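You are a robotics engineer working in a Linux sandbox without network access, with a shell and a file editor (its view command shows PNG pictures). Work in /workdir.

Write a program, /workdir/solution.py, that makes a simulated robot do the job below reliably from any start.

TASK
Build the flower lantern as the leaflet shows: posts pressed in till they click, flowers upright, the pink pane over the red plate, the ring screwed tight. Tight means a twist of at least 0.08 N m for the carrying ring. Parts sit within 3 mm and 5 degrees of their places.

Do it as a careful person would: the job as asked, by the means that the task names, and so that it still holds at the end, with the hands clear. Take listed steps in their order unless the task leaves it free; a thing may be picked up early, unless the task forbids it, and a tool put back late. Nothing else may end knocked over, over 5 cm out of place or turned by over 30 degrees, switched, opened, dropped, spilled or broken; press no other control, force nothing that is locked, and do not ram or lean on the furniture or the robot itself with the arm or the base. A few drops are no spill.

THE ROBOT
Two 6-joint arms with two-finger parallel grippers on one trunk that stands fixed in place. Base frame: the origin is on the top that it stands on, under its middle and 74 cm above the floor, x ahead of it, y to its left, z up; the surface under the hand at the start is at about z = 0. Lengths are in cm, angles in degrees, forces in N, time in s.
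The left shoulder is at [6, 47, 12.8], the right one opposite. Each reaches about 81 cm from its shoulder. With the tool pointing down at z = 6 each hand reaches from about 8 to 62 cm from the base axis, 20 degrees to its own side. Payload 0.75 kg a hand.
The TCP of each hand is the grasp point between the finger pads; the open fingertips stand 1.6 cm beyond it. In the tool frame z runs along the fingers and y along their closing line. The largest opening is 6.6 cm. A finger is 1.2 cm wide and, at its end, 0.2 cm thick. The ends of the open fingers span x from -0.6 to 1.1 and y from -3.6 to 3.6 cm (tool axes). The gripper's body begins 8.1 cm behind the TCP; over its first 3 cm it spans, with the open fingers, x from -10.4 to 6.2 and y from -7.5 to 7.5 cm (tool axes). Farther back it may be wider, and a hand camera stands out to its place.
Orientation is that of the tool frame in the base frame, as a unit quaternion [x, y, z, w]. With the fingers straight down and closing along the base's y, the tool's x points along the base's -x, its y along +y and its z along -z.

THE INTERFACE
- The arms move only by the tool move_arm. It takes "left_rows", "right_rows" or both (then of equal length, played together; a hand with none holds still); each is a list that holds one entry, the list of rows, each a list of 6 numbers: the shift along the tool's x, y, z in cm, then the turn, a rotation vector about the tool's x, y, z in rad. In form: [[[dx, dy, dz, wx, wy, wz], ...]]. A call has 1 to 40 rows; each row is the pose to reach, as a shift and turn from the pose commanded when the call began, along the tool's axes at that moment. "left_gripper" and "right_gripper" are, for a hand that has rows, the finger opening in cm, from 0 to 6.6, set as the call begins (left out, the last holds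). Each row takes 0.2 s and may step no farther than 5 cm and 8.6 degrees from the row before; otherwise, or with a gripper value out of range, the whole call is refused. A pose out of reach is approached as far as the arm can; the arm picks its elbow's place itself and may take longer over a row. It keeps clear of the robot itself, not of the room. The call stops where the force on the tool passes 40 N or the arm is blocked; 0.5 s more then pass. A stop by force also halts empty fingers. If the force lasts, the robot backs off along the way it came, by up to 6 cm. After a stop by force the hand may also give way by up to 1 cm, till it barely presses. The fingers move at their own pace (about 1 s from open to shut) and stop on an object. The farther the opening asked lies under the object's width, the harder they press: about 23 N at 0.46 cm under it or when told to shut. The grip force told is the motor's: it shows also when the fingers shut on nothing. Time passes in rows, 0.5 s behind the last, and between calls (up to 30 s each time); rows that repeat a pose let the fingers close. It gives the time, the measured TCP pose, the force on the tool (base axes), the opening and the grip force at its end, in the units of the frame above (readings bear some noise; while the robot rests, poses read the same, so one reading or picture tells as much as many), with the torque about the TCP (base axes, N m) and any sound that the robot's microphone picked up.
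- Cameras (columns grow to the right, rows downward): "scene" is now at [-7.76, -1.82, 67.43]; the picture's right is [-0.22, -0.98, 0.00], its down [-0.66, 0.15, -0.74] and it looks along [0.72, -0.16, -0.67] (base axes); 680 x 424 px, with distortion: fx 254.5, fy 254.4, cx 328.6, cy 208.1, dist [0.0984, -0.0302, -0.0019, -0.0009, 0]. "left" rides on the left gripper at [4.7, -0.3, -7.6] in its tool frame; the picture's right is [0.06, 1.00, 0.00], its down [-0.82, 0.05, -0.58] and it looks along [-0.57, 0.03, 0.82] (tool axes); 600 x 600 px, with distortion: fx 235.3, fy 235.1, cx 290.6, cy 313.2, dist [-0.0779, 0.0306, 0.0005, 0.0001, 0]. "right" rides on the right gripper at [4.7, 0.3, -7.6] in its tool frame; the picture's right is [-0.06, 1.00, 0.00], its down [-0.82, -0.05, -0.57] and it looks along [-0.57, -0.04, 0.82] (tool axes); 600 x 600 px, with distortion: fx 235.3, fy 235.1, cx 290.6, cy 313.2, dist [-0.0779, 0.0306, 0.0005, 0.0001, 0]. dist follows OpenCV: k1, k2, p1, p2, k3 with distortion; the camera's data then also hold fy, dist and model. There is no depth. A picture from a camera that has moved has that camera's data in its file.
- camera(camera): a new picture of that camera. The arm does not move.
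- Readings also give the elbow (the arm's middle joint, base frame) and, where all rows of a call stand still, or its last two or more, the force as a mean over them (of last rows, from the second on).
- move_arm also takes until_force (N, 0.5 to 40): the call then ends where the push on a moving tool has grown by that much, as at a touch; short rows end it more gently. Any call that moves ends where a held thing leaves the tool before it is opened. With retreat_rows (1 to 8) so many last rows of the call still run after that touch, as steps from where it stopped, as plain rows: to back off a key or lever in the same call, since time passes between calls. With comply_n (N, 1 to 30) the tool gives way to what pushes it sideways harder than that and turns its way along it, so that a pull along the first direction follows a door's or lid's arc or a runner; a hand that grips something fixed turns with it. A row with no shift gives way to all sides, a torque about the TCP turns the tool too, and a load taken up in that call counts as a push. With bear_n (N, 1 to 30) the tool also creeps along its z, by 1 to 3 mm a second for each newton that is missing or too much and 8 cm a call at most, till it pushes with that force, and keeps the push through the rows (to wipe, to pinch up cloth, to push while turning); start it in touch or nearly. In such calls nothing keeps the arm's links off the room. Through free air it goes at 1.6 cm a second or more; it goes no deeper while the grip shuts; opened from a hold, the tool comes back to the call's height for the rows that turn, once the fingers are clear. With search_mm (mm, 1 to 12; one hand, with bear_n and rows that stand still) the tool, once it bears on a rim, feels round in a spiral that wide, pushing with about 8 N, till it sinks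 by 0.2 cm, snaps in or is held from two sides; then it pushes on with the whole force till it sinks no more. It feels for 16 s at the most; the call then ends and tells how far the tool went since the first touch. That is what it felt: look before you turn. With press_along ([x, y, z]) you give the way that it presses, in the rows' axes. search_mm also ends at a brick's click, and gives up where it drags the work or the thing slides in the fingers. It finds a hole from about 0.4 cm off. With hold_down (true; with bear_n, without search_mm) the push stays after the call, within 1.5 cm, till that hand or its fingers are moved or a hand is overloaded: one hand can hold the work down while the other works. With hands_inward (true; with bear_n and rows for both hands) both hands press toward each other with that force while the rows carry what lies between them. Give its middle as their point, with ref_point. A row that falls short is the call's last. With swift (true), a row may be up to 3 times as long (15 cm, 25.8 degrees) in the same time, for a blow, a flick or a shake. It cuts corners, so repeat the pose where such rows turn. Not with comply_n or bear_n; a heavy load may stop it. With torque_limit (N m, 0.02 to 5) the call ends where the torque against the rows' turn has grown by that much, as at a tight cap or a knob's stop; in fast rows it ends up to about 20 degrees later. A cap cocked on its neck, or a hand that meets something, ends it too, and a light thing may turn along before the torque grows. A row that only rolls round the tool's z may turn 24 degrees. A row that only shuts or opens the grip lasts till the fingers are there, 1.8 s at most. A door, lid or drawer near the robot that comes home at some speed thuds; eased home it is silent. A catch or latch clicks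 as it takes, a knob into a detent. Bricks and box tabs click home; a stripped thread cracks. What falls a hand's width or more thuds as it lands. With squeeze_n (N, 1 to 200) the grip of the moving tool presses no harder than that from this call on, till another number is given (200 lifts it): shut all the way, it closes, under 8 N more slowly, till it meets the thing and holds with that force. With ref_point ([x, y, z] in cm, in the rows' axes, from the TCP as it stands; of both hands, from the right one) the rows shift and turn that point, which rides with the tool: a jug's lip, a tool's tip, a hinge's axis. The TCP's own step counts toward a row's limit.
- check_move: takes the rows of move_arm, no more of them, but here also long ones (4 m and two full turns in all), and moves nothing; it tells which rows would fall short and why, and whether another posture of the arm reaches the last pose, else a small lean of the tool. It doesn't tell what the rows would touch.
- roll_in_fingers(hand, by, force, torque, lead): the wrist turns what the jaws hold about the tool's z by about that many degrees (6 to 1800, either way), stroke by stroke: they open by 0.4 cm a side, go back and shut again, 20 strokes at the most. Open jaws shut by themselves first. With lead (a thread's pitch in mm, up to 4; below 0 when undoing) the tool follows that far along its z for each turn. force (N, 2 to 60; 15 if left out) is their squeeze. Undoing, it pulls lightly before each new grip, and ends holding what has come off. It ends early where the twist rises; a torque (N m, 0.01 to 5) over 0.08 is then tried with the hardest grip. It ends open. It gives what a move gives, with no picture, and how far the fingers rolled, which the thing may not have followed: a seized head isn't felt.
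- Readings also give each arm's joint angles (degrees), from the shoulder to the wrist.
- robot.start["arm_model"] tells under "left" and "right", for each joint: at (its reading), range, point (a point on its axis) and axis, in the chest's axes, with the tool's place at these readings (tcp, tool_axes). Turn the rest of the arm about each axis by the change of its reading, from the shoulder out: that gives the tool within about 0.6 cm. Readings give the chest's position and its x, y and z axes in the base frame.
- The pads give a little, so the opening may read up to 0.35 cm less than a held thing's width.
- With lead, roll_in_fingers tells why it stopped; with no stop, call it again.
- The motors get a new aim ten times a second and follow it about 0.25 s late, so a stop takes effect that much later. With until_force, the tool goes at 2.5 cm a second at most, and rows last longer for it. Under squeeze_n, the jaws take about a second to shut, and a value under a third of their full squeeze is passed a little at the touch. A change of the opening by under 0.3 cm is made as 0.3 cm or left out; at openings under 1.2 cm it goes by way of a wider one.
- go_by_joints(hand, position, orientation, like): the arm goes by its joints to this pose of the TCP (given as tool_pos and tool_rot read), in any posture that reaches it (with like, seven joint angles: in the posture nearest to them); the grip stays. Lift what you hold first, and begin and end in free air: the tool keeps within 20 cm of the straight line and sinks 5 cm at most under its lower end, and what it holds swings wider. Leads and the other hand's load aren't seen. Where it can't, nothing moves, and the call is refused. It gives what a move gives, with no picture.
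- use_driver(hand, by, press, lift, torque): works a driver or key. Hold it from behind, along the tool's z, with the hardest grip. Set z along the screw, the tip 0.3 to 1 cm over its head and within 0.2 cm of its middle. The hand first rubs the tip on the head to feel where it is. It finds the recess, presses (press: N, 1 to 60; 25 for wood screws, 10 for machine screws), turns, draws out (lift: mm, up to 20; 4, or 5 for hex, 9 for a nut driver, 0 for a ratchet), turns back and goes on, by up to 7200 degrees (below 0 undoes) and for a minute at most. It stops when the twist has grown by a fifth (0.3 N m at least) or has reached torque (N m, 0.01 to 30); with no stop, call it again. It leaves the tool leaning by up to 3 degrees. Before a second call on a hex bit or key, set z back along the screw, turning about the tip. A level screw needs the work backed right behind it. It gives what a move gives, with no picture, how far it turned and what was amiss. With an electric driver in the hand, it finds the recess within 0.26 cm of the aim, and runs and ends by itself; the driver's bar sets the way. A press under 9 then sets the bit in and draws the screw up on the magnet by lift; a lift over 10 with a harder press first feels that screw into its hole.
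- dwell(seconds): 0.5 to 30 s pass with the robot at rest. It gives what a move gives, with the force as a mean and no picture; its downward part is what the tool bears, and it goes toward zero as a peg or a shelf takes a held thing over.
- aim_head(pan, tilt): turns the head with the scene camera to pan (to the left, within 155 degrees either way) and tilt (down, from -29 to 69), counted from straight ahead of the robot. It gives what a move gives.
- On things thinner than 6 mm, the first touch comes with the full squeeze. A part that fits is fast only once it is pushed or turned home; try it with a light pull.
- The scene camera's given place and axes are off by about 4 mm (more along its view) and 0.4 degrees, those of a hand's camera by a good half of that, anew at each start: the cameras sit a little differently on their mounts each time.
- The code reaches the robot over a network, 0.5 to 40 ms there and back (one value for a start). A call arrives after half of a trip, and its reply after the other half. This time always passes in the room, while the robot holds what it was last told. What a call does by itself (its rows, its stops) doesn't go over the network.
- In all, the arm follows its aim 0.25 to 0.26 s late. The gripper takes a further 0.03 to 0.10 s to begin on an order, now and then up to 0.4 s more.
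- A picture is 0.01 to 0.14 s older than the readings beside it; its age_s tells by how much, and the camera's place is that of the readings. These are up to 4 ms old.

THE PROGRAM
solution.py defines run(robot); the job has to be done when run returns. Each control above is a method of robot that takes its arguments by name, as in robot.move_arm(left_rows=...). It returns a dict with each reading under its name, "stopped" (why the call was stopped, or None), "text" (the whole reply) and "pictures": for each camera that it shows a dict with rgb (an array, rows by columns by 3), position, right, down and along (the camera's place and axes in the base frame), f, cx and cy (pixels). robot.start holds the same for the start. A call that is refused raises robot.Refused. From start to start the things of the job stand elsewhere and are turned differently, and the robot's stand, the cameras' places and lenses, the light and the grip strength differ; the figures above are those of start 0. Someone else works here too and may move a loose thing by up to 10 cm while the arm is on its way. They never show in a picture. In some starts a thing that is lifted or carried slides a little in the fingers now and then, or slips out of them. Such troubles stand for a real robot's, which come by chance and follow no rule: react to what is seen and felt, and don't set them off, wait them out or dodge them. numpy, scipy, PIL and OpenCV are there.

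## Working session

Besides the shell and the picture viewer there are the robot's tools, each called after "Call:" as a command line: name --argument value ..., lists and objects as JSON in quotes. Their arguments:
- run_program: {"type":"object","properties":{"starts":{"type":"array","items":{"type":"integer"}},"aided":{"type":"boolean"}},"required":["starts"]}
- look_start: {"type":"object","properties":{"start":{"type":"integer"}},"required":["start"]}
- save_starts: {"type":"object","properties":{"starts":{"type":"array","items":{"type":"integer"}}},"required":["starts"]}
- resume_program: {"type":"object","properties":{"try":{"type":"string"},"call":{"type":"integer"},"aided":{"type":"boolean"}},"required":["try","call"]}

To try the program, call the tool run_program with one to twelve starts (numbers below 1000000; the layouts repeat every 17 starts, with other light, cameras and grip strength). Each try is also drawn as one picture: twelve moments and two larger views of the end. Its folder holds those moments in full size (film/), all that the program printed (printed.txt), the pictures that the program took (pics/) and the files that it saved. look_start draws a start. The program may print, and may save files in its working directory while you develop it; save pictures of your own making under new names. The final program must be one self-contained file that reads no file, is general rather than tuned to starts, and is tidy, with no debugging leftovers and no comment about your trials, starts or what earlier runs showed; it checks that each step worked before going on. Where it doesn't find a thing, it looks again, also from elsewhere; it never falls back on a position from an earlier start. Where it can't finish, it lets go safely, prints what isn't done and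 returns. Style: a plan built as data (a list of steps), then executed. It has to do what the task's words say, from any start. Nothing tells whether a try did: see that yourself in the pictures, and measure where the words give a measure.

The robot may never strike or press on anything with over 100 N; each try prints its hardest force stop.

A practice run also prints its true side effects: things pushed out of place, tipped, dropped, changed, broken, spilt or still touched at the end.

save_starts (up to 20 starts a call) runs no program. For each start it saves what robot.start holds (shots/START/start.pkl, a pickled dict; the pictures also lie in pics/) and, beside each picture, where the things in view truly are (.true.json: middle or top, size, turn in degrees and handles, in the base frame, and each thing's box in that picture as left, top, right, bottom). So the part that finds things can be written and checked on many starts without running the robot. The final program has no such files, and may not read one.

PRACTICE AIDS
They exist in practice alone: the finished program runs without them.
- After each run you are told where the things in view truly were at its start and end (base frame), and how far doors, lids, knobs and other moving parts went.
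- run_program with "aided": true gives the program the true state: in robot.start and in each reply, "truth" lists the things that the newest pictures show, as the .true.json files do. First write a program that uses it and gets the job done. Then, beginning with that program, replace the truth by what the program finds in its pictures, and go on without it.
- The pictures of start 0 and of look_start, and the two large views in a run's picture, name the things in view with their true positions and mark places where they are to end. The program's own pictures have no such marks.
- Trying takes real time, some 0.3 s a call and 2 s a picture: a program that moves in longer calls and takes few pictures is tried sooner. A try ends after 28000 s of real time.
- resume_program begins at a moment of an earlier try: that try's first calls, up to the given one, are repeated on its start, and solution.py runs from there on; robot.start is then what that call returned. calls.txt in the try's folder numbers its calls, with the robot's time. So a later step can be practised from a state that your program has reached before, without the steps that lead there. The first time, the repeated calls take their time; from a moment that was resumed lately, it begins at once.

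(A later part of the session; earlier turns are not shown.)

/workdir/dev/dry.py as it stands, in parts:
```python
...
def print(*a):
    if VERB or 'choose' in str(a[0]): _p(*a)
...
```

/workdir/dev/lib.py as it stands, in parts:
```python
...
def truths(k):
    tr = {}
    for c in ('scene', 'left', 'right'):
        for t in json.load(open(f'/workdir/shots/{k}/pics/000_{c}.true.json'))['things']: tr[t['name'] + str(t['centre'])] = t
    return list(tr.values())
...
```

View /workdir/v/a.png

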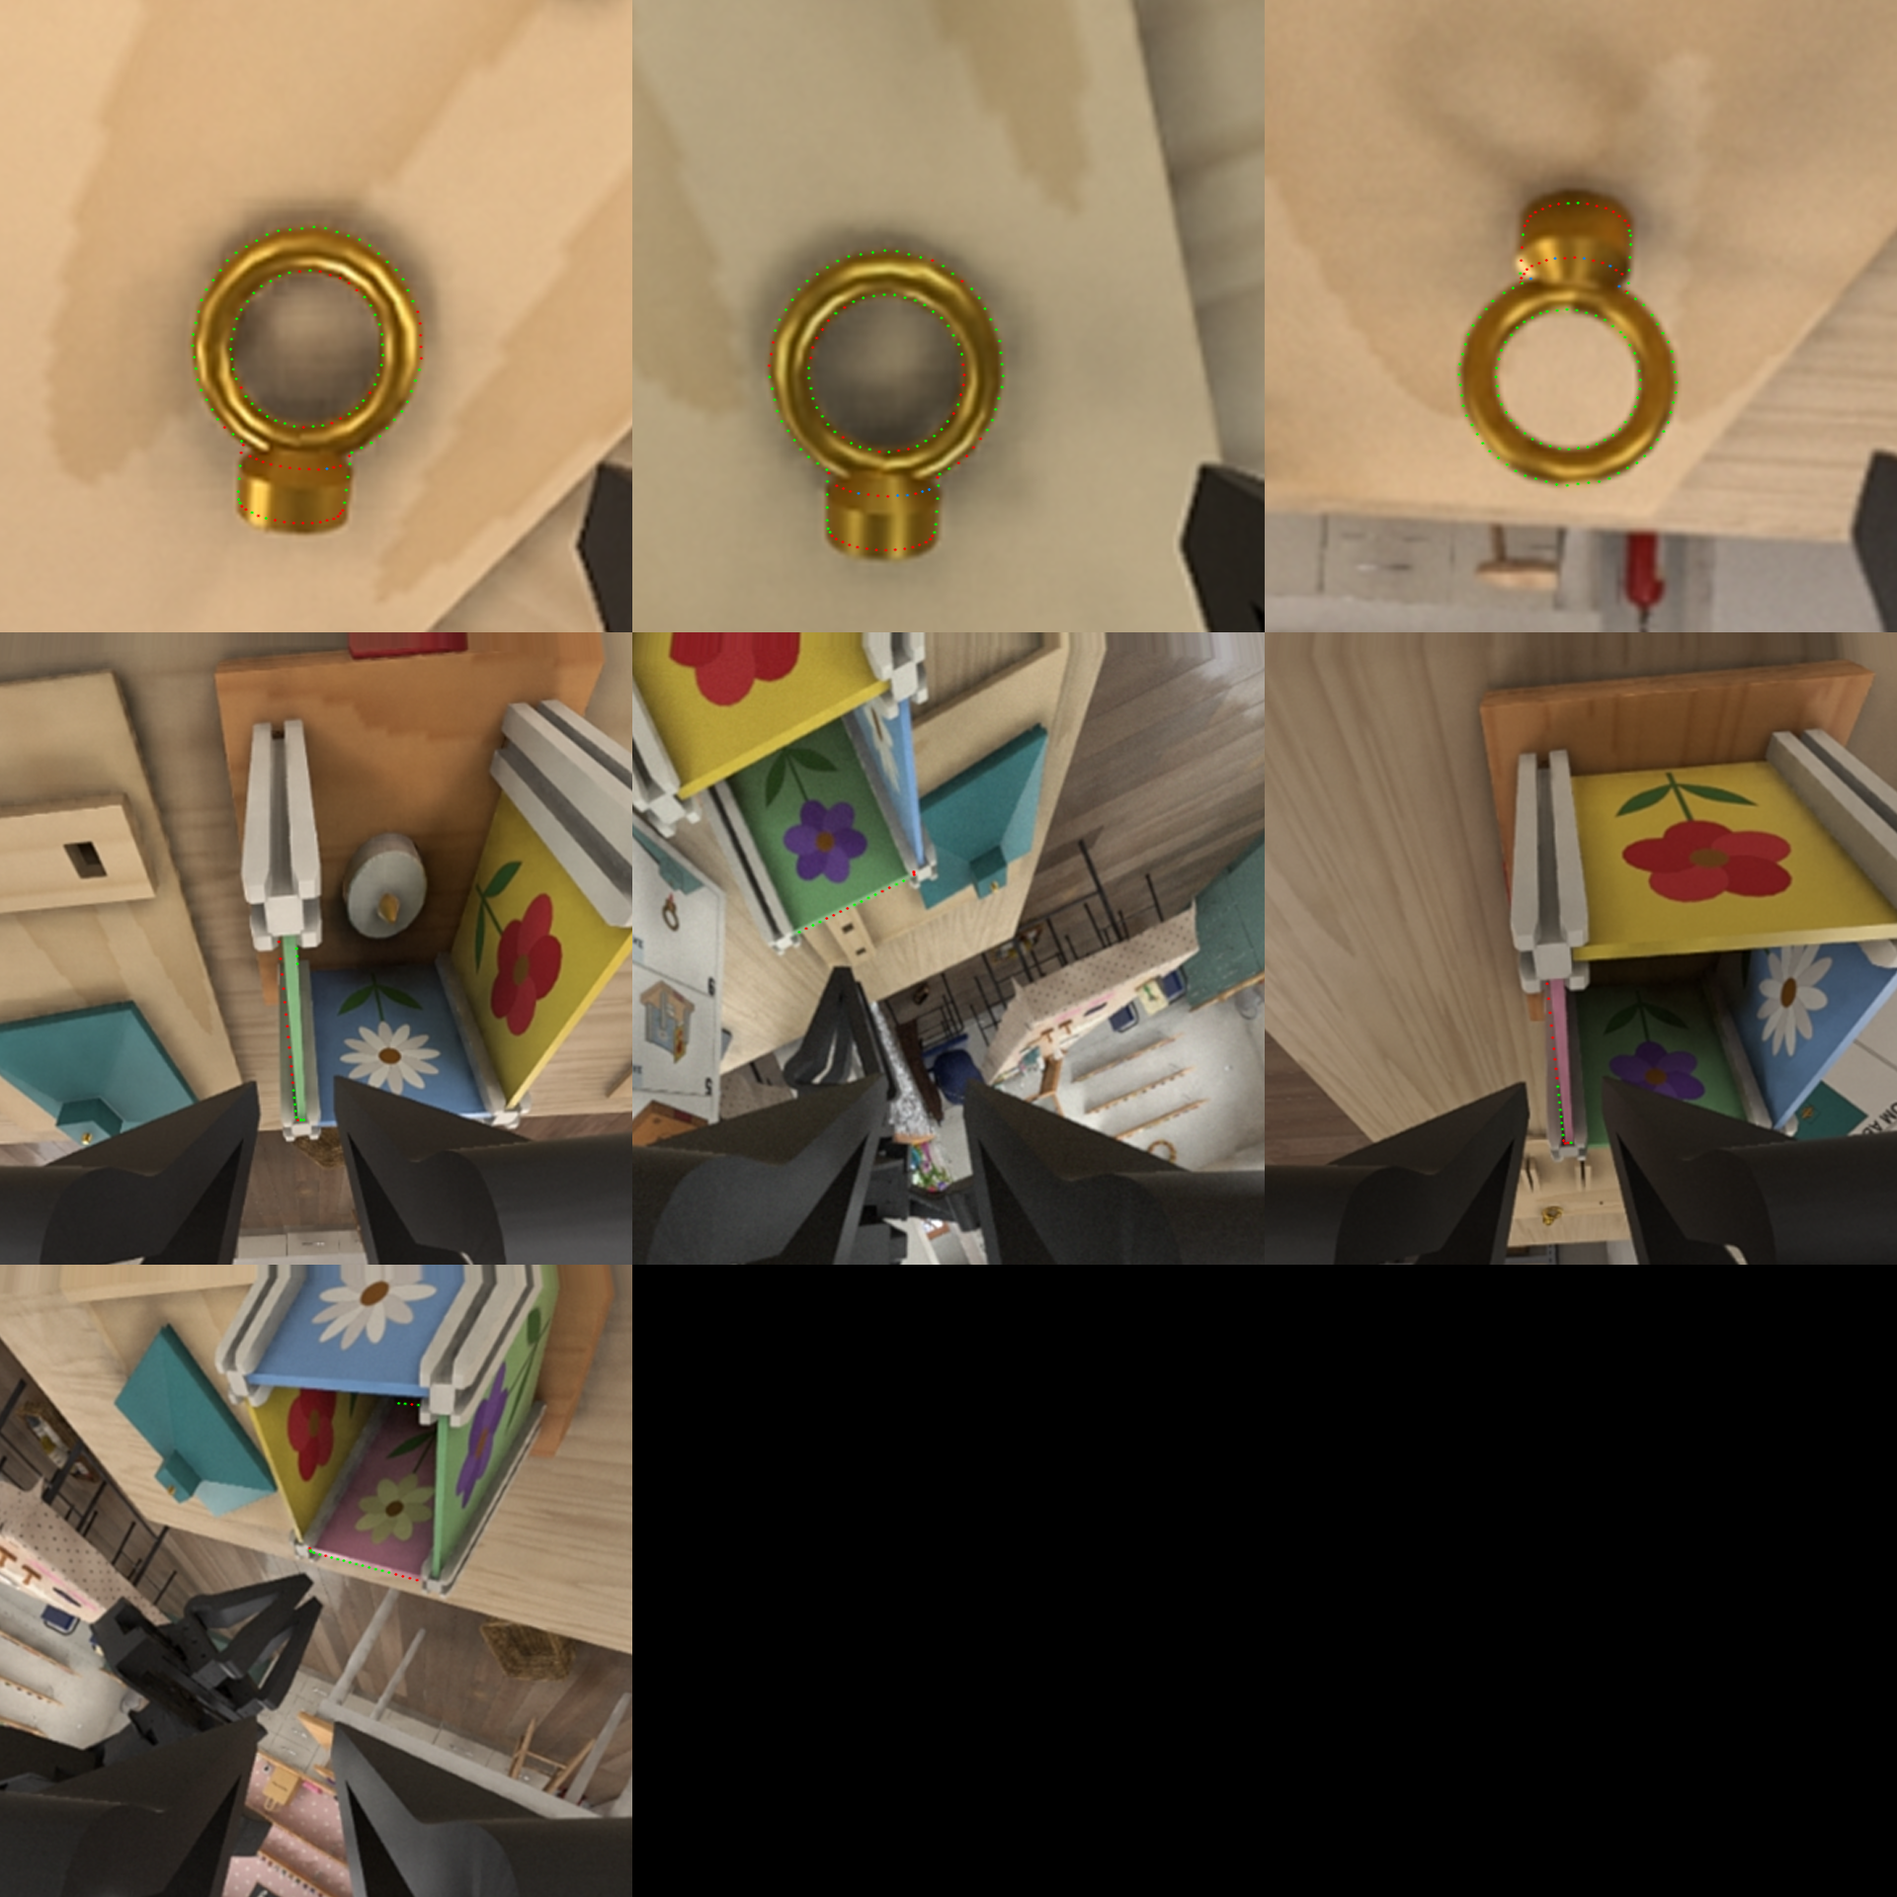

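```bash
cd /workdir && python - <<'EOF'
exec(open('/workdir/dev/lib.py').read())
print([t for t in truths(0) if 'ring' in t['name']])
EOF
sed -n '/== post1/,/== post2/p' runs/023_start0/log.txt | grep -E "aimed|dip|rel|is_at|Trouble in|gap" | cut -c1-170 | head -70
```

```text
[{'name': 'carrying ring', 'centre': [39.6, 33.3, 3.1], 'size': [3.6, 1.8, 4.3], 'yaw': 86.0, 'tilt': 0, 'foot_top_z': [0.9, 5.2]}]
  gap 1.74 23.5 [ 0.07 -0.01 -0.   -0.2  -0.11 -0.2 ]
  rel white [ 4.67 -4.68 10.41] lean 0.9 err [0.17 0.12 0.61] tilt 0 foot [4.7, 17.4] base [40.8, -10.9, 1.2] 180.0
  rel white [ 4.84 -4.68  8.7 ] lean 0.7 err [0.14 0.12 0.6 ] tilt 0 foot [3.0, 15.7] base [40.8, -10.9, 1.2] 180.0
  is_at [ 0.03  0.04 -0.07 -0.23  0.09 -0.08]
  aimed [0.14 0.07 0.56] [-0.07 -0.05 -0.13]
  dip [0.02 0.07 0.03] [-10.2, -6.3, 6.0] [ 0.1   1.37  0.31 -0.09  0.29  0.04]
  dip [0.14 0.4  0.03] [1.4, 0.3, 17.2] [ 0.1   1.91  0.9  -0.48  0.27  0.02]
  rel white [ 4.72 -4.87  8.74] lean 1.8 err [0.12 0.13 0.64] tilt 1 foot [3.0, 15.7] base [40.8, -10.9, 1.2] 180.0
  is_at [-0.15 -0.32 -0.02 -1.68  0.59  0.25]
  aimed [0.23 0.18 1.26] [-1.03 -0.32  0.19]
  dip [-0.    0.25  0.04] [-5.5, -4.8, 4.8] [-0.13  1.41 -0.41  0.09  0.47 -0.49]
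  dip [0.05 0.6  0.02] [-9.2, -5.7, 7.7] [-0.21  1.78  0.47 -0.22  0.14 -0.66]
  rel white [ 4.87 -4.72  8.86] lean 1.3 err [0.17 0.08 0.66] tilt 1 foot [3.1, 15.8] base [40.8, -10.9, 1.2] 180.0
  is_at [ 0.09 -0.16  0.08 -1.54 -0.09  0.05]
  aimed [0.26 0.13 1.35] [-0.71 -0.65  0.01]
  dip [0.25 0.13 0.07] [-4.7, -2.6, 3.8] [ 0.34  1.45 -0.82 -0.47  0.7   0.44]
  dip [0.34 0.48 0.04] [-8.5, -5.6, 9.0] [ 0.29  1.92 -0.1  -0.81  0.58  0.18]
  rel white [ 4.92 -4.7   8.99] lean 1.5 err [0.12 0.1  0.59] tilt 2 foot [3.2, 16.0] base [40.8, -10.9, 1.2] 180.0
  is_at [ 0.21 -0.18  0.21 -1.64 -0.73 -0.24]
  aimed [0.22 0.12 1.12] [-1.66 -0.67  0.25]
  dip [0.14 0.42 0.07] [-8.7, -6.2, 6.9] [ 0.05  1.22  0.74 -0.32 -0.34 -0.1 ]
  dip [0.15 0.71 0.  ] [-5.9, -4.3, 14.9] [ 0.02  1.98  0.9  -0.76 -0.16  0.1 ]
  rel white [ 4.84 -4.61  8.91] lean 2.0 err [0.14 0.09 0.61] tilt 2 foot [3.1, 15.9] base [40.8, -10.9, 1.2] 180.0
  is_at [ 0.11 -0.15  0.12 -2.06 -0.57  0.72]
  aimed [0.18 0.15 1.24] [-1.66 -1.    0.56]
  dip [0.06 0.26 0.07] [-6.1, -5.3, 5.1] [ 0.18  1.23 -0.1  -0.42  0.16 -0.1 ]
  dip [0.19 0.56 0.02] [-7.5, -5.1, 9.5] [ 0.13  1.73  0.53 -0.67  0.1  -0.2 ]
  rel white [ 4.82 -4.63  8.88] lean 2.1 err [0.12 0.07 0.58] tilt 2 foot [3.1, 15.9] base [40.8, -10.9, 1.2] 180.0
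  is_at [-0.02 -0.16  0.08 -1.86  0.38  0.19]
  aimed [0.15 0.15 1.44] [-1.32 -0.25  0.48]
  dip [0.23 0.01 0.04] [-7.2, -5.4, 6.8] [ 0.09  1.37  0.2  -0.22  0.23 -0.08]
  dip [0.32 0.34 0.  ] [-7.5, -3.5, 12.1] [ 0.1   1.8   0.87 -0.72  0.03  0.09]
Trouble in trying to post2: the part does not enter its place
  rel white [ 5.07 -4.36 11.04] lean 1.8 err [0.17 0.14 0.64] tilt 2 foot [5.2, 18.0] base [40.8, -10.9, 1.2] 180.0
  rel white [ 4.78 -4.56  9.01] lean 0.1 err [0.08 0.04 0.61] tilt 1 foot [3.2, 15.9] base [40.8, -10.9, 1.2] 180.0
  is_at [ 0.07  0.16  0.19  0.21 -0.44  0.03]
  aimed [0.18 0.07 0.97] [ 0.33 -0.43 -0.18]
  dip [0.25 0.15 0.03] [-11.2, -6.5, 2.1] [ 0.06  1.06  0.   -0.38  0.05  0.24]
  dip [0.34 0.39 0.01] [-9.2, -4.9, 9.2] [ 0.21  1.49  0.67 -0.9  -0.24 -0.12]
  rel white [ 4.74 -4.63  8.86] lean 1.4 err [0.14 0.17 0.66] tilt 1 foot [3.1, 15.8] base [40.8, -10.9, 1.2] 180.0
  is_at [-0.08 -0.07  0.04 -1.01  0.37 -0.14]
  aimed [0.27 0.06 1.3 ] [-0.94 -0.38 -0.17]
  dip [0.14 0.04 0.03] [-7.1, -5.0, 3.8] [ 0.19  1.37 -0.19 -0.01  0.15 -0.28]
  dip [ 0.18  0.55 -0.03] [-9.1, -3.9, 9.4] [ 0.12  1.65  0.59 -0.71  0.   -0.49]
  rel white [ 4.95 -4.85  8.95] lean 2.4 err [0.15 0.15 0.65] tilt 3 foot [3.1, 15.9] base [40.8, -10.9, 1.2] 180.0
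  is_at [ 0.22 -0.44  0.14 -2.35 -0.35 -0.39]
  rel white [ 4.81 -4.65  8.9 ] lean 0.3 err [0.11 0.05 0.6 ] tilt 0 foot [3.1, 15.8] base [40.8, -10.9, 1.2] 180.0
  is_at [ 0.06  0.04  0.1  -0.08 -0.24 -0.29]
  aimed [0.21 0.16 1.14] [ 0.48 -0.54 -0.35]
  dip [0.08 0.1  0.04] [-9.6, -5.4, 3.4] [ 0.18  1.37 -0.3  -0.48  0.18  0.28]
  dip [0.26 0.51 0.04] [-8.9, -4.4, 9.4] [ 0.05  1.7   0.6  -0.76  0.08 -0.25]
  rel white [ 4.67 -4.7   8.75] lean 2.5 err [0.07 0.1  0.65] tilt 2 foot [2.9, 15.7] base [40.8, -10.9, 1.2] 180.0
  is_at [-0.19 -0.26 -0.07 -1.92  0.76 -0.19]
  aimed [0.24 0.11 1.2 ] [-1.4  -0.11  0.23]
  dip [0.14 0.16 0.06] [-3.3, -2.9, 4.9] [ 0.27  1.43 -0.19 -0.46  0.25  0.33]
  dip [0.16 0.5  0.03] [-6.2, -3.7, 10.5] [ 0.24  1.77  0.64 -0.89 -0.18  0.04]
  rel white [ 4.79 -4.64  8.72] lean 1.9 err [0.09 0.16 0.52] tilt 2 foot [3.0, 15.7] base [40.8, -10.9, 1.2] 180.0
  is_at [ 0.09 -0.16 -0.12 -1.65 -0.24  0.96]
  aimed [0.2  0.11 1.08] [-1.36 -0.76  1.25]
  dip [ 0.07  0.19 -0.03] [-4.1, -3.5, 4.7] [-0.1   1.17  0.04  0.18 -0.07 -0.27]
  dip [ 0.08  0.59 -0.07] [-8.0, -4.4, 9.3] [-0.07  1.62  0.41 -0.68 -0.09 -0.13]
Trouble in trying to post2: the part does not enter its place
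  rel white [ 4.85 -4.81 10.62] lean 1.5 err [0.15 0.09 0.62] tilt 2 foot [4.8, 17.6] base [40.8, -10.9, 1.2] 180.0
  rel white [ 4.91 -4.7   9.06] lean 1.4 err [0.11 0.1  0.76] tilt 2 foot [3.2, 15.9] base [40.8, -10.9, 1.2] 180.0
  is_at [ 0.2  -0.17  0.23 -1.16 -0.4  -0.37]
  aimed [0.05 0.11 0.84] [-0.99 -0.23  0.1 ]
  dip [-0.19 -0.11 -0.91] [-7.6, -3.5, 0.2] [-0.04  0.48  0.19 -0.25  0.19  0.56]
  rel white [ 4.81 -4.53  7.05] lean 1.2 err [0.11 0.17 0.55] tilt 1 foot [1.3, 14.1] base [40.8, -10.9, 1.2] 180.0
  is_at [ 0.04  0.06  0.02 -0.88  0.27 -0.04]
  rel white [ 4.8  -4.66  6.98] lean 0.8 err [-0.    0.14  0.58] tilt 0 foot [1.2, 13.9] base [40.8, -10.9, 1.2] -180.0
```

```bash
cd /workdir && ls && wc -l src/*.py dev/*.py && cat mk.sh && cat src/a_geom.py src/b_shapes.py
```

```text
__pycache__
bak
dev
mk.sh
pics
runs
shots
solution.py
src
start0
v
    96 src/a_geom.py
   155 src/b_shapes.py
   222 src/c_vision.py
   120 src/d_seek.py
   213 src/e_arm.py
   259 src/f_bench.py
   177 src/g_hand.py
   196 src/h_steps.py
    66 src/i_plan.py
    56 dev/arm.py
    29 dev/cam.py
    15 dev/common.py
    50 dev/dry.py
    15 dev/e1.py
    33 dev/e10.py
    31 dev/e11.py
    35 dev/e12.py
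     7 dev/e2.py
    32 dev/e3.py
    25 dev/e4.py
    22 dev/e5.py
    38 dev/e6.py
    28 dev/e7.py
    32 dev/e8.py
    37 dev/e9.py
     5 dev/ed.py
    55 dev/fit0.py
    59 dev/hooks.py
    61 dev/kin.py
    65 dev/lib.py
    15 dev/mont.py
    30 dev/mot0.py
     2 dev/r0.py
     7 dev/t.py
    10 dev/t2.py
    24 dev/world.py
    16 dev/x0.py
    11 dev/x1.py
     8 dev/x2.py
    18 dev/x3.py
  2375 total
#!/bin/bash
cd /workdir; cat src/[a-z]_*.py dev/hooks.py "$@" > solution.py; python -m py_compile solution.py
"""Builds the flower lantern: light, posts, panes, roof and ring, in the leaflet's order.

Every part is found by fitting its shape to the pictures.  Both arms are first calibrated on
the lantern base; the right hand then does the fitting, and the left hand brings it what lies
out of its reach.  Lengths are in cm, angles in degrees, poses are 4 x 4 matrices.
"""
import collections
import itertools

import cv2
import numpy as np
from scipy.ndimage import gaussian_filter1d
from scipy.optimize import least_squares
from scipy.spatial import ConvexHull
from scipy.spatial.transform import Rotation

# ---------------------------------------------------------------------------------- geometry

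X, Y, Z = np.eye(3)


def rot(vector):
    return cv2.Rodrigues(np.radians(np.asarray(vector, float)))[0]


def rotvec(R):
    return np.degrees(Rotation.from_matrix(R[:3, :3]).as_rotvec())


def pose(place=(0, 0, 0), R=np.eye(3)):
    T = np.eye(4)
    T[:3, :3], T[:3, 3] = R, place
    return T


def spin(degrees, axis=Z):
    return pose(R=rot(degrees * axis))


def inverse(T):
    return pose(-T[:3, :3].T @ T[:3, 3], T[:3, :3].T)


def apply(T, points):
    return np.asarray(points, float) @ T[:3, :3].T + T[:3, 3]


def raised(T, height):
    return pose(height * Z) @ T


def nudged(T, twist):
    """T shifted, and turned about its own origin, along the base axes."""
    return pose(T[:3, 3] + twist[:3], rot(twist[3:]) @ T[:3, :3])


def offset(T, origin):
    """The twist that nudges origin into T."""
    return np.r_[T[:3, 3] - origin[:3, 3], rotvec(T[:3, :3] @ origin[:3, :3].T)]


def norm(vector):
    return np.linalg.norm(vector, axis=-1)


def unit(vector):
    return vector / (norm(vector)[..., None] + 1e-12)


def bearing(vector):
    return np.degrees(np.arctan2(vector[1], vector[0]))


def wrap(angle, period=360):
    return (angle + period / 2) % period - period / 2


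def lean(T):
    return np.degrees(np.arccos(np.clip(T[2, 2], -1, 1)))


def upright(T):
    """T with its z axis set vertical."""
    return pose(T[:3, 3], rot(lean(T) * unit(np.cross(T[:3, 2], Z))) @ T[:3, :3])


def nearest(T, like, period=90):
    """T spun about its own z by whole periods, so that it is turned most like another pose."""
    return T @ spin(period * round(bearing(T[:3, :3].T @ like[:3, 0]) / period))


def tool(place, heading, tilt=0., roll=0.):
    """A hand's pose; its fingers lean by tilt from straight down toward heading."""
    return pose(place, rot(heading * Z) @ rot((180 - tilt) * Y) @ rot(roll * Z))


# ------------------------------------------------------------------------------------ shapes


def outline(half_x, half_y, z, x=0., y=0.):
    return np.array([[x + i * half_x, y + j * half_y, z]
                     for i, j in ((1, 1), (-1, 1), (-1, -1), (1, -1))])


def circle(radius, z, count=24):
    angles = np.arange(count) * 2 * np.pi / count
    return np.c_[radius * np.cos(angles), radius * np.sin(angles), np.full(count, z)]


def block(half_x, half_y, bottom, top, x=0., y=0.):
    return np.r_[outline(half_x, half_y, bottom, x, y), outline(half_x, half_y, top, x, y)]


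def disc(radius, bottom, top, count=24):
    return np.r_[circle(radius, bottom, count), circle(radius, top, count)]


def fourfold(points):
    return [apply(spin(90 * k), points) for k in range(4)]


def edge_points(a, b, normals, widths):
    """Rows of point, step to the next, both faces' normals and their widths along an edge."""
    count = int(np.ceil(4 * norm(b - a) ** .7))
    points = a + np.outer((np.arange(count) + .5) / count, b - a)
    return np.c_[points, np.tile(np.r_[(b - a) / count, normals[0], normals[1], widths], (count, 1))]


def rim(points):
    return [(a, b, Z) for a, b in zip(points, np.roll(points, 1, 0))]


class Shape:
    """Convex solids of one colour, and marks on their faces: lines as (start, end, normal)."""

    def __init__(self, colour, solids, marks=()):
        self.colour = colour
        self.solids = solids
        hulls = [ConvexHull(solid) for solid in solids]
        planes = [np.unique(hull.equations.round(4), axis=0) for hull in hulls]
        most = max(map(len, planes))
        self.planes = np.array([np.resize(p, (most, 4)) for p in planes])
        self.corners = np.vstack(solids)
        self.middle = (self.corners.min(0) + self.corners.max(0)) / 2
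        self.radius = norm(self.corners - self.middle).max()
        cloud = np.random.default_rng(0).uniform(self.corners.min(0), self.corners.max(0), (2000, 3))
        self.inner = cloud[self.distance(cloud) < 0][:48]
        edges = np.vstack([edge for hull in hulls for edge in self._edges(hull)])
        points, n1, n2 = edges[:, :3], edges[:, 6:9], edges[:, 9:12]
        seam = np.any([self.distance(points + .03 * a - .01 * b) < 0
                       for a, b in ((n1, n2), (n2, n1))], axis=0)
        self.edges = np.vstack([edges[~seam]] + [edge_points(a, b, (n, n), (1, 1)) for a, b, n in marks])

    @staticmethod
    def _edges(hull):
        for i, corner in np.ndindex(hull.neighbors.shape):
            j = hull.neighbors[i, corner]
            planes = hull.equations[[i, j]]
            if i < j and planes[0, :3] @ planes[1, :3] < .9999:
                a, b = hull.points[np.delete(hull.simplices[i], corner)]
                reach = norm(np.cross(hull.points - a, unit(b - a)))
                widths = [reach[abs(hull.points @ p[:3] + p[3]) < 1e-3].max() for p in planes]
                yield edge_points(a, b, planes[:, :3], widths)

    def distance(self, points):
        """About how far points lie outside the shape."""
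        return (self.planes[..., :3] @ points.T + self.planes[..., 3:]).max(1).min(0)

    def hit(self, origin, rays):
        """The multiple of each ray at which it enters the shape."""
        slope = self.planes[..., :3] @ rays.T + 1e-12
        steps = -(self.planes[..., :3] @ origin + self.planes[..., 3])[..., None] / slope
        enter = np.where(slope < 0, steps, -np.inf).max(1)
        leave = np.where(slope > 0, steps, np.inf).min(1)
        return np.where((enter < leave) & (enter > 0), enter, np.inf).min(0)


def hoop(radius, thickness, height, count):
    """The pieces of a ring that stands in the x-z plane."""
    section = circle(thickness, 0, 8) + radius * X
    cuts = [apply(spin(360 * k / count, Y), section) + height * Z for k in range(count + 1)]
    return [np.r_[a, b] for a, b in zip(cuts, cuts[1:])]


BASE_TOP, POST_TOP, SOCKET, SOCKET_FLOOR, WELL_FLOOR = 2.4, 13.9, 4.7, 1.2, 1.
BASE = Shape('wood', [block(6.8, 6.8, 0, BASE_TOP)],
             sum(map(rim, fourfold(outline(.62, .62, BASE_TOP, SOCKET, SOCKET))), rim(circle(2, BASE_TOP))))
LIGHT = Shape('white', [disc(1.9, 0, 3), np.r_[circle(.2, 3, 8), circle(.47, 3.7, 8), circle(.08, 5, 8)]])
POST = Shape('white', [block(.46, .46, 1.2, 12.65)] + fourfold(
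    np.r_[block(.33, .33, 1.2, 12.2, .57, .57), outline(.185, .185, 12.7, .565, .565)]),
    [mark for y in (-.24, .24) for mark in fourfold([[.9, y, 1.2], [.9, y, 12.2], X])])
PANES = {colour: Shape(colour, [block(4.2, .2, 0, 11.2)])
         for colour in ('blue', 'yellow', 'green', 'pink')}
ROOF = Shape('teal', [block(6.6, 6.6, 0, .75),
                      np.r_[block(6.8, 6.8, .75, 1.27), outline(1.6, 1.6, 3.85)],
                      block(1.6, 1.6, 3.85, 5.95), disc(.3, 5.95, 6.7, 12)])
RING = Shape('gold', [disc(.9, 0, .9, 12)] + hoop(1.5, .3, 2.5, 16))
HOLDERS = {POST: Shape('table', [block(5.2, 5.2, -1.1, -.2), block(2.5, 2.5, -.2, 1.2)]),
           **dict.fromkeys(PANES.values(), Shape('table', [block(4.6, .9, 0, 2)]))}
FINGER = Shape('dark', [np.r_[outline(.55, .1, 1.6, 0, .15), outline(2.9, .7, -5.5, 0, 1.4)],
                        block(2.2, 1.6, -8.1, -3.8, 0, 2.3)])
PALM = Shape('dark', [block(3, 7.5, -15, -8.1), block(1.6, 2, -11, -7, 4.6),
                      block(3.7, 4, -15, -9, -6.7), block(3, 3.5, -22, -15)])
LIMB = Shape('dark', [block(2.5, 3, -3, 30)])


class Body:
    """A shape at a pose, which may ride with a carrier: an arm or another body."""

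    def __init__(self, shape, T):
        self.shape, self.local, self.carrier = shape, T, None

    @property
    def T(self):
        return self.carrier.T @ self.local if self.carrier else self.local

    @T.setter
    def T(self, T):
        self.local = inverse(self.carrier.T) @ T if self.carrier else T

    def ride(self, carrier):
        T, self.carrier = self.T, carrier
        self.T = T

    @property
    def middle(self):
        return apply(self.T, self.shape.middle)

    @property
    def bottom(self):
        return apply(self.T, self.shape.corners)[:, 2].min()

    @property
    def points(self):
        return apply(self.T, self.shape.edges[::2, :3])

    def distance(self, points):
        return self.shape.distance(apply(inverse(self.T), points))

    def gap(self, other, enough=3.):
        """About how far two bodies are apart, or enough if they are farther."""
        if max(a.distance(b.middle[None])[0] - b.shape.radius
               for a, b in ((self, other), (other, self))) > enough:
            return enough
        return min(enough, self.distance(other.points).min(), other.distance(self.points).min())


def hand_bodies(T, gap):
    return [Body(PALM, T)] + [Body(FINGER, T @ spin(turn) @ pose(gap / 2 * Y)) for turn in (0, 180)]
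```

```bash
cd /workdir && cat src/c_vision.py src/d_seek.py
```

```text
# ------------------------------------------------------------------------------------ vision

# Log ratios of red and blue to green, counted from those of the table top.
COLOURS = {
    'table': [(0, 0), (.04, -.06)], 'wood': [(.16, -.22), (.25, -.33)], 'white': [(-.11, .13)],
    'blue': [(-.4, .4)], 'green': [(-.41, -.18)], 'pink': [(.2, .35)], 'teal': [(-.56, .23)],
    'yellow': [(0, -.7)], 'gold': [(0, -.7), (.15, -.65)], 'red': [(.8, .15)],
}
TABLE = (28, -52), (66, 52)     # the corners of the part of the table that the hands can work on


def grid(low, high, step):
    return np.stack(np.meshgrid(*map(np.arange, low, high, (step, step)), [0.], indexing='ij'), -1)[:, :, 0]


def camera_pose(picture):
    axes = np.array([picture['right'], picture['down'], picture['along']], float).T
    return pose(picture['position'], Rotation.from_matrix(axes).as_matrix())


class View:
    """A picture freed of lens distortion, with its camera's pose."""

    def __init__(self, picture):
        self.f = np.array([picture['f'], picture.get('fy', picture['f'])])
        self.centre = np.array([picture['cx'], picture['cy']])
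        lens = np.c_[np.diag(self.f), self.centre]
        lens = np.r_[lens, [Z]]
        self.centre = self.centre + 20
        flat = np.r_[np.c_[np.diag(self.f), self.centre], [Z]]
        rgb = np.asarray(picture['rgb'])
        self.size = np.array(rgb.shape[1::-1]) + 40
        maps = cv2.initUndistortRectifyMap(lens, np.array(picture.get('dist', [0.] * 5), float),
                                           None, flat, tuple(self.size), cv2.CV_32FC1)
        self.rgb = cv2.remap(rgb, *maps, cv2.INTER_CUBIC, borderMode=cv2.BORDER_REPLICATE)
        self.valid = ((maps[0] > 2) & (maps[0] < rgb.shape[1] - 3)
                      & (maps[1] > 2) & (maps[1] < rgb.shape[0] - 3))
        self.T = camera_pose(picture)
        self.tint = np.zeros(2)
        self.hands = []
        self.shares = {}

    def project(self, points):
        local = apply(inverse(self.T), points)
        return local[..., :2] / np.maximum(local[..., 2:], .3) * self.f + self.centre

    def rays(self, pixels):
        return np.c_[(pixels - self.centre) / self.f, np.ones(len(pixels))] @ self.T[:3, :3].T

    def at(self, image, pixels):
        """The image's values at pixels; zero outside it."""
        x, y = np.moveaxis(pixels.round().astype(int), -1, 0)
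        inside = (x >= 0) & (x < self.size[0]) & (y >= 0) & (y < self.size[1])
        values = image[y * inside, x * inside]
        return values * inside.reshape(inside.shape + (1,) * (image.ndim - 2))

    def chroma(self):
        log = np.log(cv2.GaussianBlur(self.rgb.astype(np.float32), (0, 0), .6) + 4)
        return log[..., ::2] - log[..., 1:2]

    def table_tint(self):
        """The commonest chroma where the table top should be."""
        pixels = self.project(grid(*TABLE, .5).reshape(-1, 3))
        chroma = self.at(self.chroma(), pixels[self.at(self.valid & (self.rgb.max(2) > 70), pixels)])
        tint = np.median(chroma, 0)
        for spread in (.15, .1, .07):
            tint = np.median(chroma[norm(chroma - tint) < spread], 0)
        return tint

    def share(self, colour):
        """How surely each pixel is of this colour, from 0 to 1."""
        if colour not in self.shares:
            self.shares[colour] = self._share(colour)
        return self.shares[colour]

    def _share(self, colour):
        chroma = self.chroma() - self.tint.astype(np.float32)

        def distance(samples):
            return np.min([cv2.magnitude(chroma[..., 0] - r, chroma[..., 1] - b)
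                           for r, b in samples], axis=0)

        own = COLOURS[colour]
        others = [s for samples in COLOURS.values() if not set(samples) & set(own) for s in samples]
        lead = distance(others) - distance(own)
        bright = np.clip((self.rgb.max(2) - (70 if colour == 'white' else 35)) / np.float32(20), 0, 1)
        return np.clip(.5 + 6 * lead, 0, 1) * bright * self.valid

    def silhouette(self, bodies, corner=(0, 0), size=None):
        mask = np.zeros(tuple(self.size if size is None else size)[::-1], np.uint8)
        for body in bodies:
            if (body.middle - self.T[:3, 3]) @ self.T[:3, 2] < 0:
                continue
            pixels = ((self.project(apply(body.T, body.shape.corners)) - corner) * 8).astype(np.int32)
            for part in np.split(pixels, np.cumsum([len(s) for s in body.shape.solids])[:-1]):
                cv2.fillConvexPoly(mask, cv2.convexHull(part), 1, cv2.LINE_8, 3)
        return mask

    def cast(self, pixels, bodies):
        """The depth and the colour of the nearest body at each pixel."""
        rays = self.rays(pixels)
        depth, colour = np.full(len(rays), np.inf), np.full(len(rays), '', object)
        for body in bodies:
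            toward = body.middle - self.T[:3, 3]
            near = np.flatnonzero(norm(np.cross(unit(rays), toward)) < body.shape.radius)
            local = inverse(body.T)
            hit = body.shape.hit(apply(local, self.T[:3, 3]), rays[near] @ local[:3, :3].T)
            nearer = hit < depth[near]
            depth[near[nearer]], colour[near[nearer]] = hit[nearer], body.shape.colour
        return depth, colour


class Outline:
    """The edges of one body that one view should show, and where the picture has them."""

    def __init__(self, view, body, scene):
        self.view, self.body = view, body
        edges, R = body.shape.edges, body.T[:3, :3]
        points = apply(body.T, edges[:, :3])
        eye = view.T[:3, 3] - points
        depth = -eye @ view.T[:3, 2]
        n1, n2 = edges[:, 6:9] @ R.T, edges[:, 9:12] @ R.T
        facing = np.c_[(n1 * unit(eye)).sum(1), (n2 * unit(eye)).sum(1)]
        width = facing * edges[:, 12:] * view.f[0] / norm(eye)[:, None]
        bend = (n1 * n2).sum(1)
        contour = facing.prod(1) < 0
        crease = (width.min(1) > 3) & ((bend < .6) | (bend > .9999))
        pixels = view.project(points)
        along = view.project(points + .01 * edges[:, 3:6] @ R.T) - pixels
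        across = unit(along) @ [[0, -1], [1, 0]]
        outward = view.project(points + .01 * (n1 + n2)) - pixels
        across *= np.where((outward * across).sum(1) < 0, -1, 1)[:, None]
        keep = np.flatnonzero((contour | crease) & (depth > 1.5) & view.at(view.valid, pixels))
        others = [b for b in scene if b is not body] + view.hands
        free = view.cast(pixels[keep], [body])[0] > depth[keep] - .15
        for side in (-3, 3):
            near, colour = view.cast(pixels[keep] + side * across[keep], others)
            free &= (near > depth[keep] - .3) & ((colour != 'dark') | (near > depth[keep] + 3))
        behind = view.cast(pixels[keep] + 2.5 * across[keep], others + [body])[1]
        keep, behind = keep[free], behind[free]
        self.local, self.across = edges[keep, :3], across[keep]
        self.border = contour[keep] & (behind != body.shape.colour)
        self.weight = np.minimum(1, norm(along[keep]) * 100 / 4)
        self.share = view.share(body.shape.colour)

    def search(self, reach):
        """Looks for the likeliest edge within reach pixels across each expected one."""
        self.found = self.view.project(apply(self.body.T, self.local))
        self.seen = np.zeros(len(self.found), bool)
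        if not len(self.found):
            return
        steps = np.arange(-reach - 2.5, reach + 2.6, .5)
        line = self.found[:, None] + steps[:, None] * self.across[:, None]

        def profile(image):
            rows = [(line + k * self.across[:, None, ::-1] * [1, -1]).astype(np.float32)
                    for k in (-1, 0, 1)]
            return np.mean([cv2.remap(image, row, None, cv2.INTER_CUBIC) for row in rows], axis=0)

        slope = norm(gaussian_filter1d(profile(self.view.rgb), 1.4, axis=1, order=1))
        share = profile(self.share)
        drop = np.roll(share, 4, 1) - np.roll(share, -4, 1)
        merit = np.sqrt(slope) * np.where(self.border[:, None], .1 + np.clip(drop, 0, 1), 1)
        merit *= (slope >= np.roll(slope, 1, 1)) & (slope >= np.roll(slope, -1, 1))
        merit *= np.exp(-.5 * (steps / reach) ** 2) * (abs(steps) <= reach)
        rows, best = np.arange(len(line)), np.clip(merit.argmax(1), 1, len(steps) - 2)
        a, b, c = (slope[rows, best + k] for k in (-1, 0, 1))
        shift = steps[best] + .25 * np.clip((a - c) / (a - 2 * b + c - 1e-9), -1, 1)
        self.found = self.found + shift[:, None] * self.across
        self.seen = (merit[rows, best] > 0) & (b > 1.3) & self.view.at(self.view.valid, self.found)

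    def errors(self):
        """The edges' points, their errors in pixels, and those errors' gradients per cm."""
        points = apply(self.body.T, self.local)
        pixels = self.view.project(points)
        gradient = [((self.view.project(points + .01 * axis) - pixels) * self.across).sum(1) * 100
                    for axis in (X, Y, Z)]
        return points, ((pixels - self.found) * self.across).sum(1), np.transpose(gradient)

    def support(self):
        """The weight of the edges that the picture bears out, and that of all."""
        good = self.seen & (abs(self.errors()[1]) < 1.2)
        return np.array([self.weight @ good, self.weight.sum()])


def fit(views, bodies, scene, slack, reaches=(9, 7, 5, 3, 2, 2)):
    """Moves bodies and views till their edges meet those in the pictures.

    slack maps what may move, carriers first, to the doubt in its pose: shifts and turns along
    the base axes.  Returns the share of the bodies' edges that the pictures bear out.
    """
    movers = list(slack)
    priors = [mover.T for mover in movers]
    stiffness = np.concatenate([np.asarray(slack[mover], float) ** -2 for mover in movers])
    scene = list(scene) + [body for body in bodies if body not in scene]
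    for index, reach in enumerate(reaches):
        if index in (0, len(reaches) - 2):
            outlines = [Outline(view, body, scene) for view in views for body in bodies]
        for edges in outlines:
            edges.search(reach)
        for scale in (reach * .7, reach * .5, reach * .35):
            matrix = np.diag(stiffness)
            pull = stiffness * np.concatenate([offset(m.T, T) for m, T in zip(movers, priors)])
            for edges in outlines:
                points, error, gradient = edges.errors()
                weight = edges.weight * edges.seen / (1 + (error / scale) ** 2) ** 2 / scale ** 2
                rows = np.zeros((len(points), len(stiffness)))
                own = edges.body if edges.body in slack else edges.body.carrier
                for mover, sign in ((own, 1), (edges.view, -1)):
                    if mover in slack:
                        k = 6 * movers.index(mover)
                        turn = np.radians(np.cross(points - mover.T[:3, 3], gradient))
                        rows[:, k:k + 6] = sign * np.c_[gradient, turn]
                matrix += rows.T * weight @ rows
                pull += rows.T * weight @ error
            twists = np.linalg.solve(matrix, -pull).reshape(-1, 6)
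            for mover, T in [(m, nudged(m.T, twist)) for m, twist in zip(movers, twists)]:
                mover.T = T
    good, count = sum(edges.support() for edges in outlines)
    return good / max(count, 12)


class Matcher:
    """Rates poses of a shape by how well its silhouette covers its colour in some views.

    Bodies of the scene that may hide it, which for a shape known to be near a place are
    those before that place, do not count against a pose.
    """

    def __init__(self, views, shape, scene, near=None):
        self.views, self.shape, self.votes = views, shape, []
        alike = [body for body in scene if set(COLOURS[body.shape.colour]) & set(COLOURS[shape.colour])]
        for view in views:
            eye = view.T[:3, 3]
            before = [body for body in scene if body.shape is not BASE
                      and (near is None or norm(body.middle - eye) < norm(near - eye))]
            blind, hidden = (cv2.dilate(view.silhouette(bodies), np.ones((3, 3), np.uint8))
                             for bodies in (view.hands + alike, before))
            votes = (2 * view.share(shape.colour) - 1) * view.valid * (1 - blind)
            self.votes.append(np.where(hidden, votes.clip(0), votes))

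    def _patches(self, T):
        body = Body(self.shape, T)
        for view, votes in zip(self.views, self.votes):
            pixels = view.project(apply(T, self.shape.corners))
            low = np.clip(pixels.min(0) - 8, 0, view.size).astype(int)
            high = np.clip(pixels.max(0) + 8, 0, view.size).astype(int)
            if (high > low).all():
                yield (view.silhouette([body], low, high - low), votes[low[1]:high[1], low[0]:high[0]],
                       norm(body.middle - view.T[:3, 3]))

    def score(self, T):
        return sum(float((mask * votes).sum()) * distance for mask, votes, distance in self._patches(T))

    def overlap(self, T):
        """Silhouette and colour in common, as a share of both together."""
        common, union = 0., 0.
        for mask, votes, distance in self._patches(T):
            around = cv2.dilate(mask, np.ones((13, 13), np.uint8))
            common += distance * (mask * (votes > 0)).sum()
            union += distance * ((around * (votes > 0)).sum() + (mask * (votes < 0)).sum())
        return common / max(union, 1000)

    def climb(self, T, steps, rounds=3, frame=None):
        """Improves T by shifts and turns in a frame, or about the shape's middle, halving them each round."""
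        frame = pose(apply(T, self.shape.middle)) if frame is None else frame
        twists = np.diag(steps)[np.flatnonzero(steps)]
        best = self.score(T)
        for scale in .5 ** np.arange(rounds):
            for _ in range(6):
                before = best
                for twist in np.r_[twists, -twists] * scale:
                    trial = frame @ pose(twist[:3], rot(twist[3:])) @ inverse(frame) @ T
                    score = self.score(trial)
                    if score > best:
                        T, best = trial, score
                if best == before:
                    break
        return T

    def merit(self, T, shifts):
        """A quick rating of T under many shifts at once."""
        inner = apply(T, self.shape.inner) + shifts[..., None, :]
        return sum(view.at(votes, view.project(inner)).clip(-.4).mean(-1)
                   for view, votes in zip(self.views, self.votes))


def resting(shape, heights, tilt, turns):
    """Poses of a shape that rests at these heights, with its middle over the origin."""
    poses = [spin(turn) @ spin(tilt, X) @ pose(-shape.middle) for turn in turns]
    return [raised(T, height - apply(T, shape.corners)[:, 2].min()) for height in heights for T in poses]


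BOARD = .9      # the height of the racks' boards
RESTS = {
    BASE: resting(BASE, [0], 0, range(0, 90, 10)),
    LIGHT: resting(LIGHT, [0, BOARD], 0, [0]) + resting(LIGHT, [0], 24, range(0, 360, 45)),
    POST: resting(POST, [2.3], 0, range(0, 90, 15)),
    ROOF: resting(ROOF, [BOARD, 0], 0, range(0, 90, 10)),
    RING: (resting(RING, [BOARD, 0], 101, range(0, 360, 20)) + resting(RING, [BOARD, 0], 0, range(0, 180, 20))),
    **{pane: resting(pane, [BOARD], 0, range(90, 270, 10)) for pane in PANES.values()}}
LOOSE = np.array([2., 2., 1., 4., 4., 10.])     # the doubt in a pose that is only roughly known
RESTING = np.array([1., 1., .15, 2., 2., 10.])  # the same for a thing that rests as it should


def study(views, guess, scene):
    """A body as it rests near a guess, and how well the views bear that out, from 0 to 1."""
    def rated(T):
        body = Body(shape, T)
        support = fit(views, [body], scene, {body: RESTING}, (5, 3, 2, 2))
        return body, .7 * support + .3 * matcher.overlap(body.T)

    shape, place = guess.shape, guess.middle
    matcher = Matcher(views, shape, scene, place)
    results = [rated(guess.T)]
    if results[0][1] < .85:
        shifts = grid(place[:2] - 2.4, place[:2] + 2.5, .3).reshape(-1, 3)
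        starts = [pose(shifts[matcher.merit(rest, shifts).argmax()]) @ rest for rest in RESTS[shape]]
        for start in sorted(starts, key=matcher.score)[-4:] if len(starts) > 10 else starts:
            results.append(rated(matcher.climb(start, np.array([.3, .3, 0, 0, 0, 5]), 2)))
    return max(results, key=lambda result: result[1])


def seek(views, shape, scene, low=TABLE[0], high=TABLE[1]):
    """The likeliest body of a shape between low and high that is not in the scene yet, or None."""
    matcher = Matcher(views, shape, scene)
    rest, places = RESTS[shape][0], grid(low, high, min(1., shape.radius / 8))
    merit = cv2.GaussianBlur(matcher.merit(rest, places), (0, 0), .7)
    peaks = (merit == cv2.dilate(merit, np.ones((7, 7), np.uint8))) & (merit > merit.max() - 2)
    guesses = [Body(shape, pose(place) @ rest) for place in places[peaks][np.argsort(-merit[peaks])[:12]]]
    parts = [body for body in scene if body.shape in RESTS]
    guesses = [guess for guess in guesses if all(part.distance(guess.middle[None])[0] > 1 for part in parts)]
    best = None, .5
    for guess in sorted(guesses, key=lambda guess: -matcher.overlap(guess.T))[:3]:
        body, trust = study(views, guess, scene)
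        if trust > best[1] and all(body.gap(part) > -.3 for part in parts):
            best = body, trust
        if best[1] > .65:
            break
    return best[0]
```

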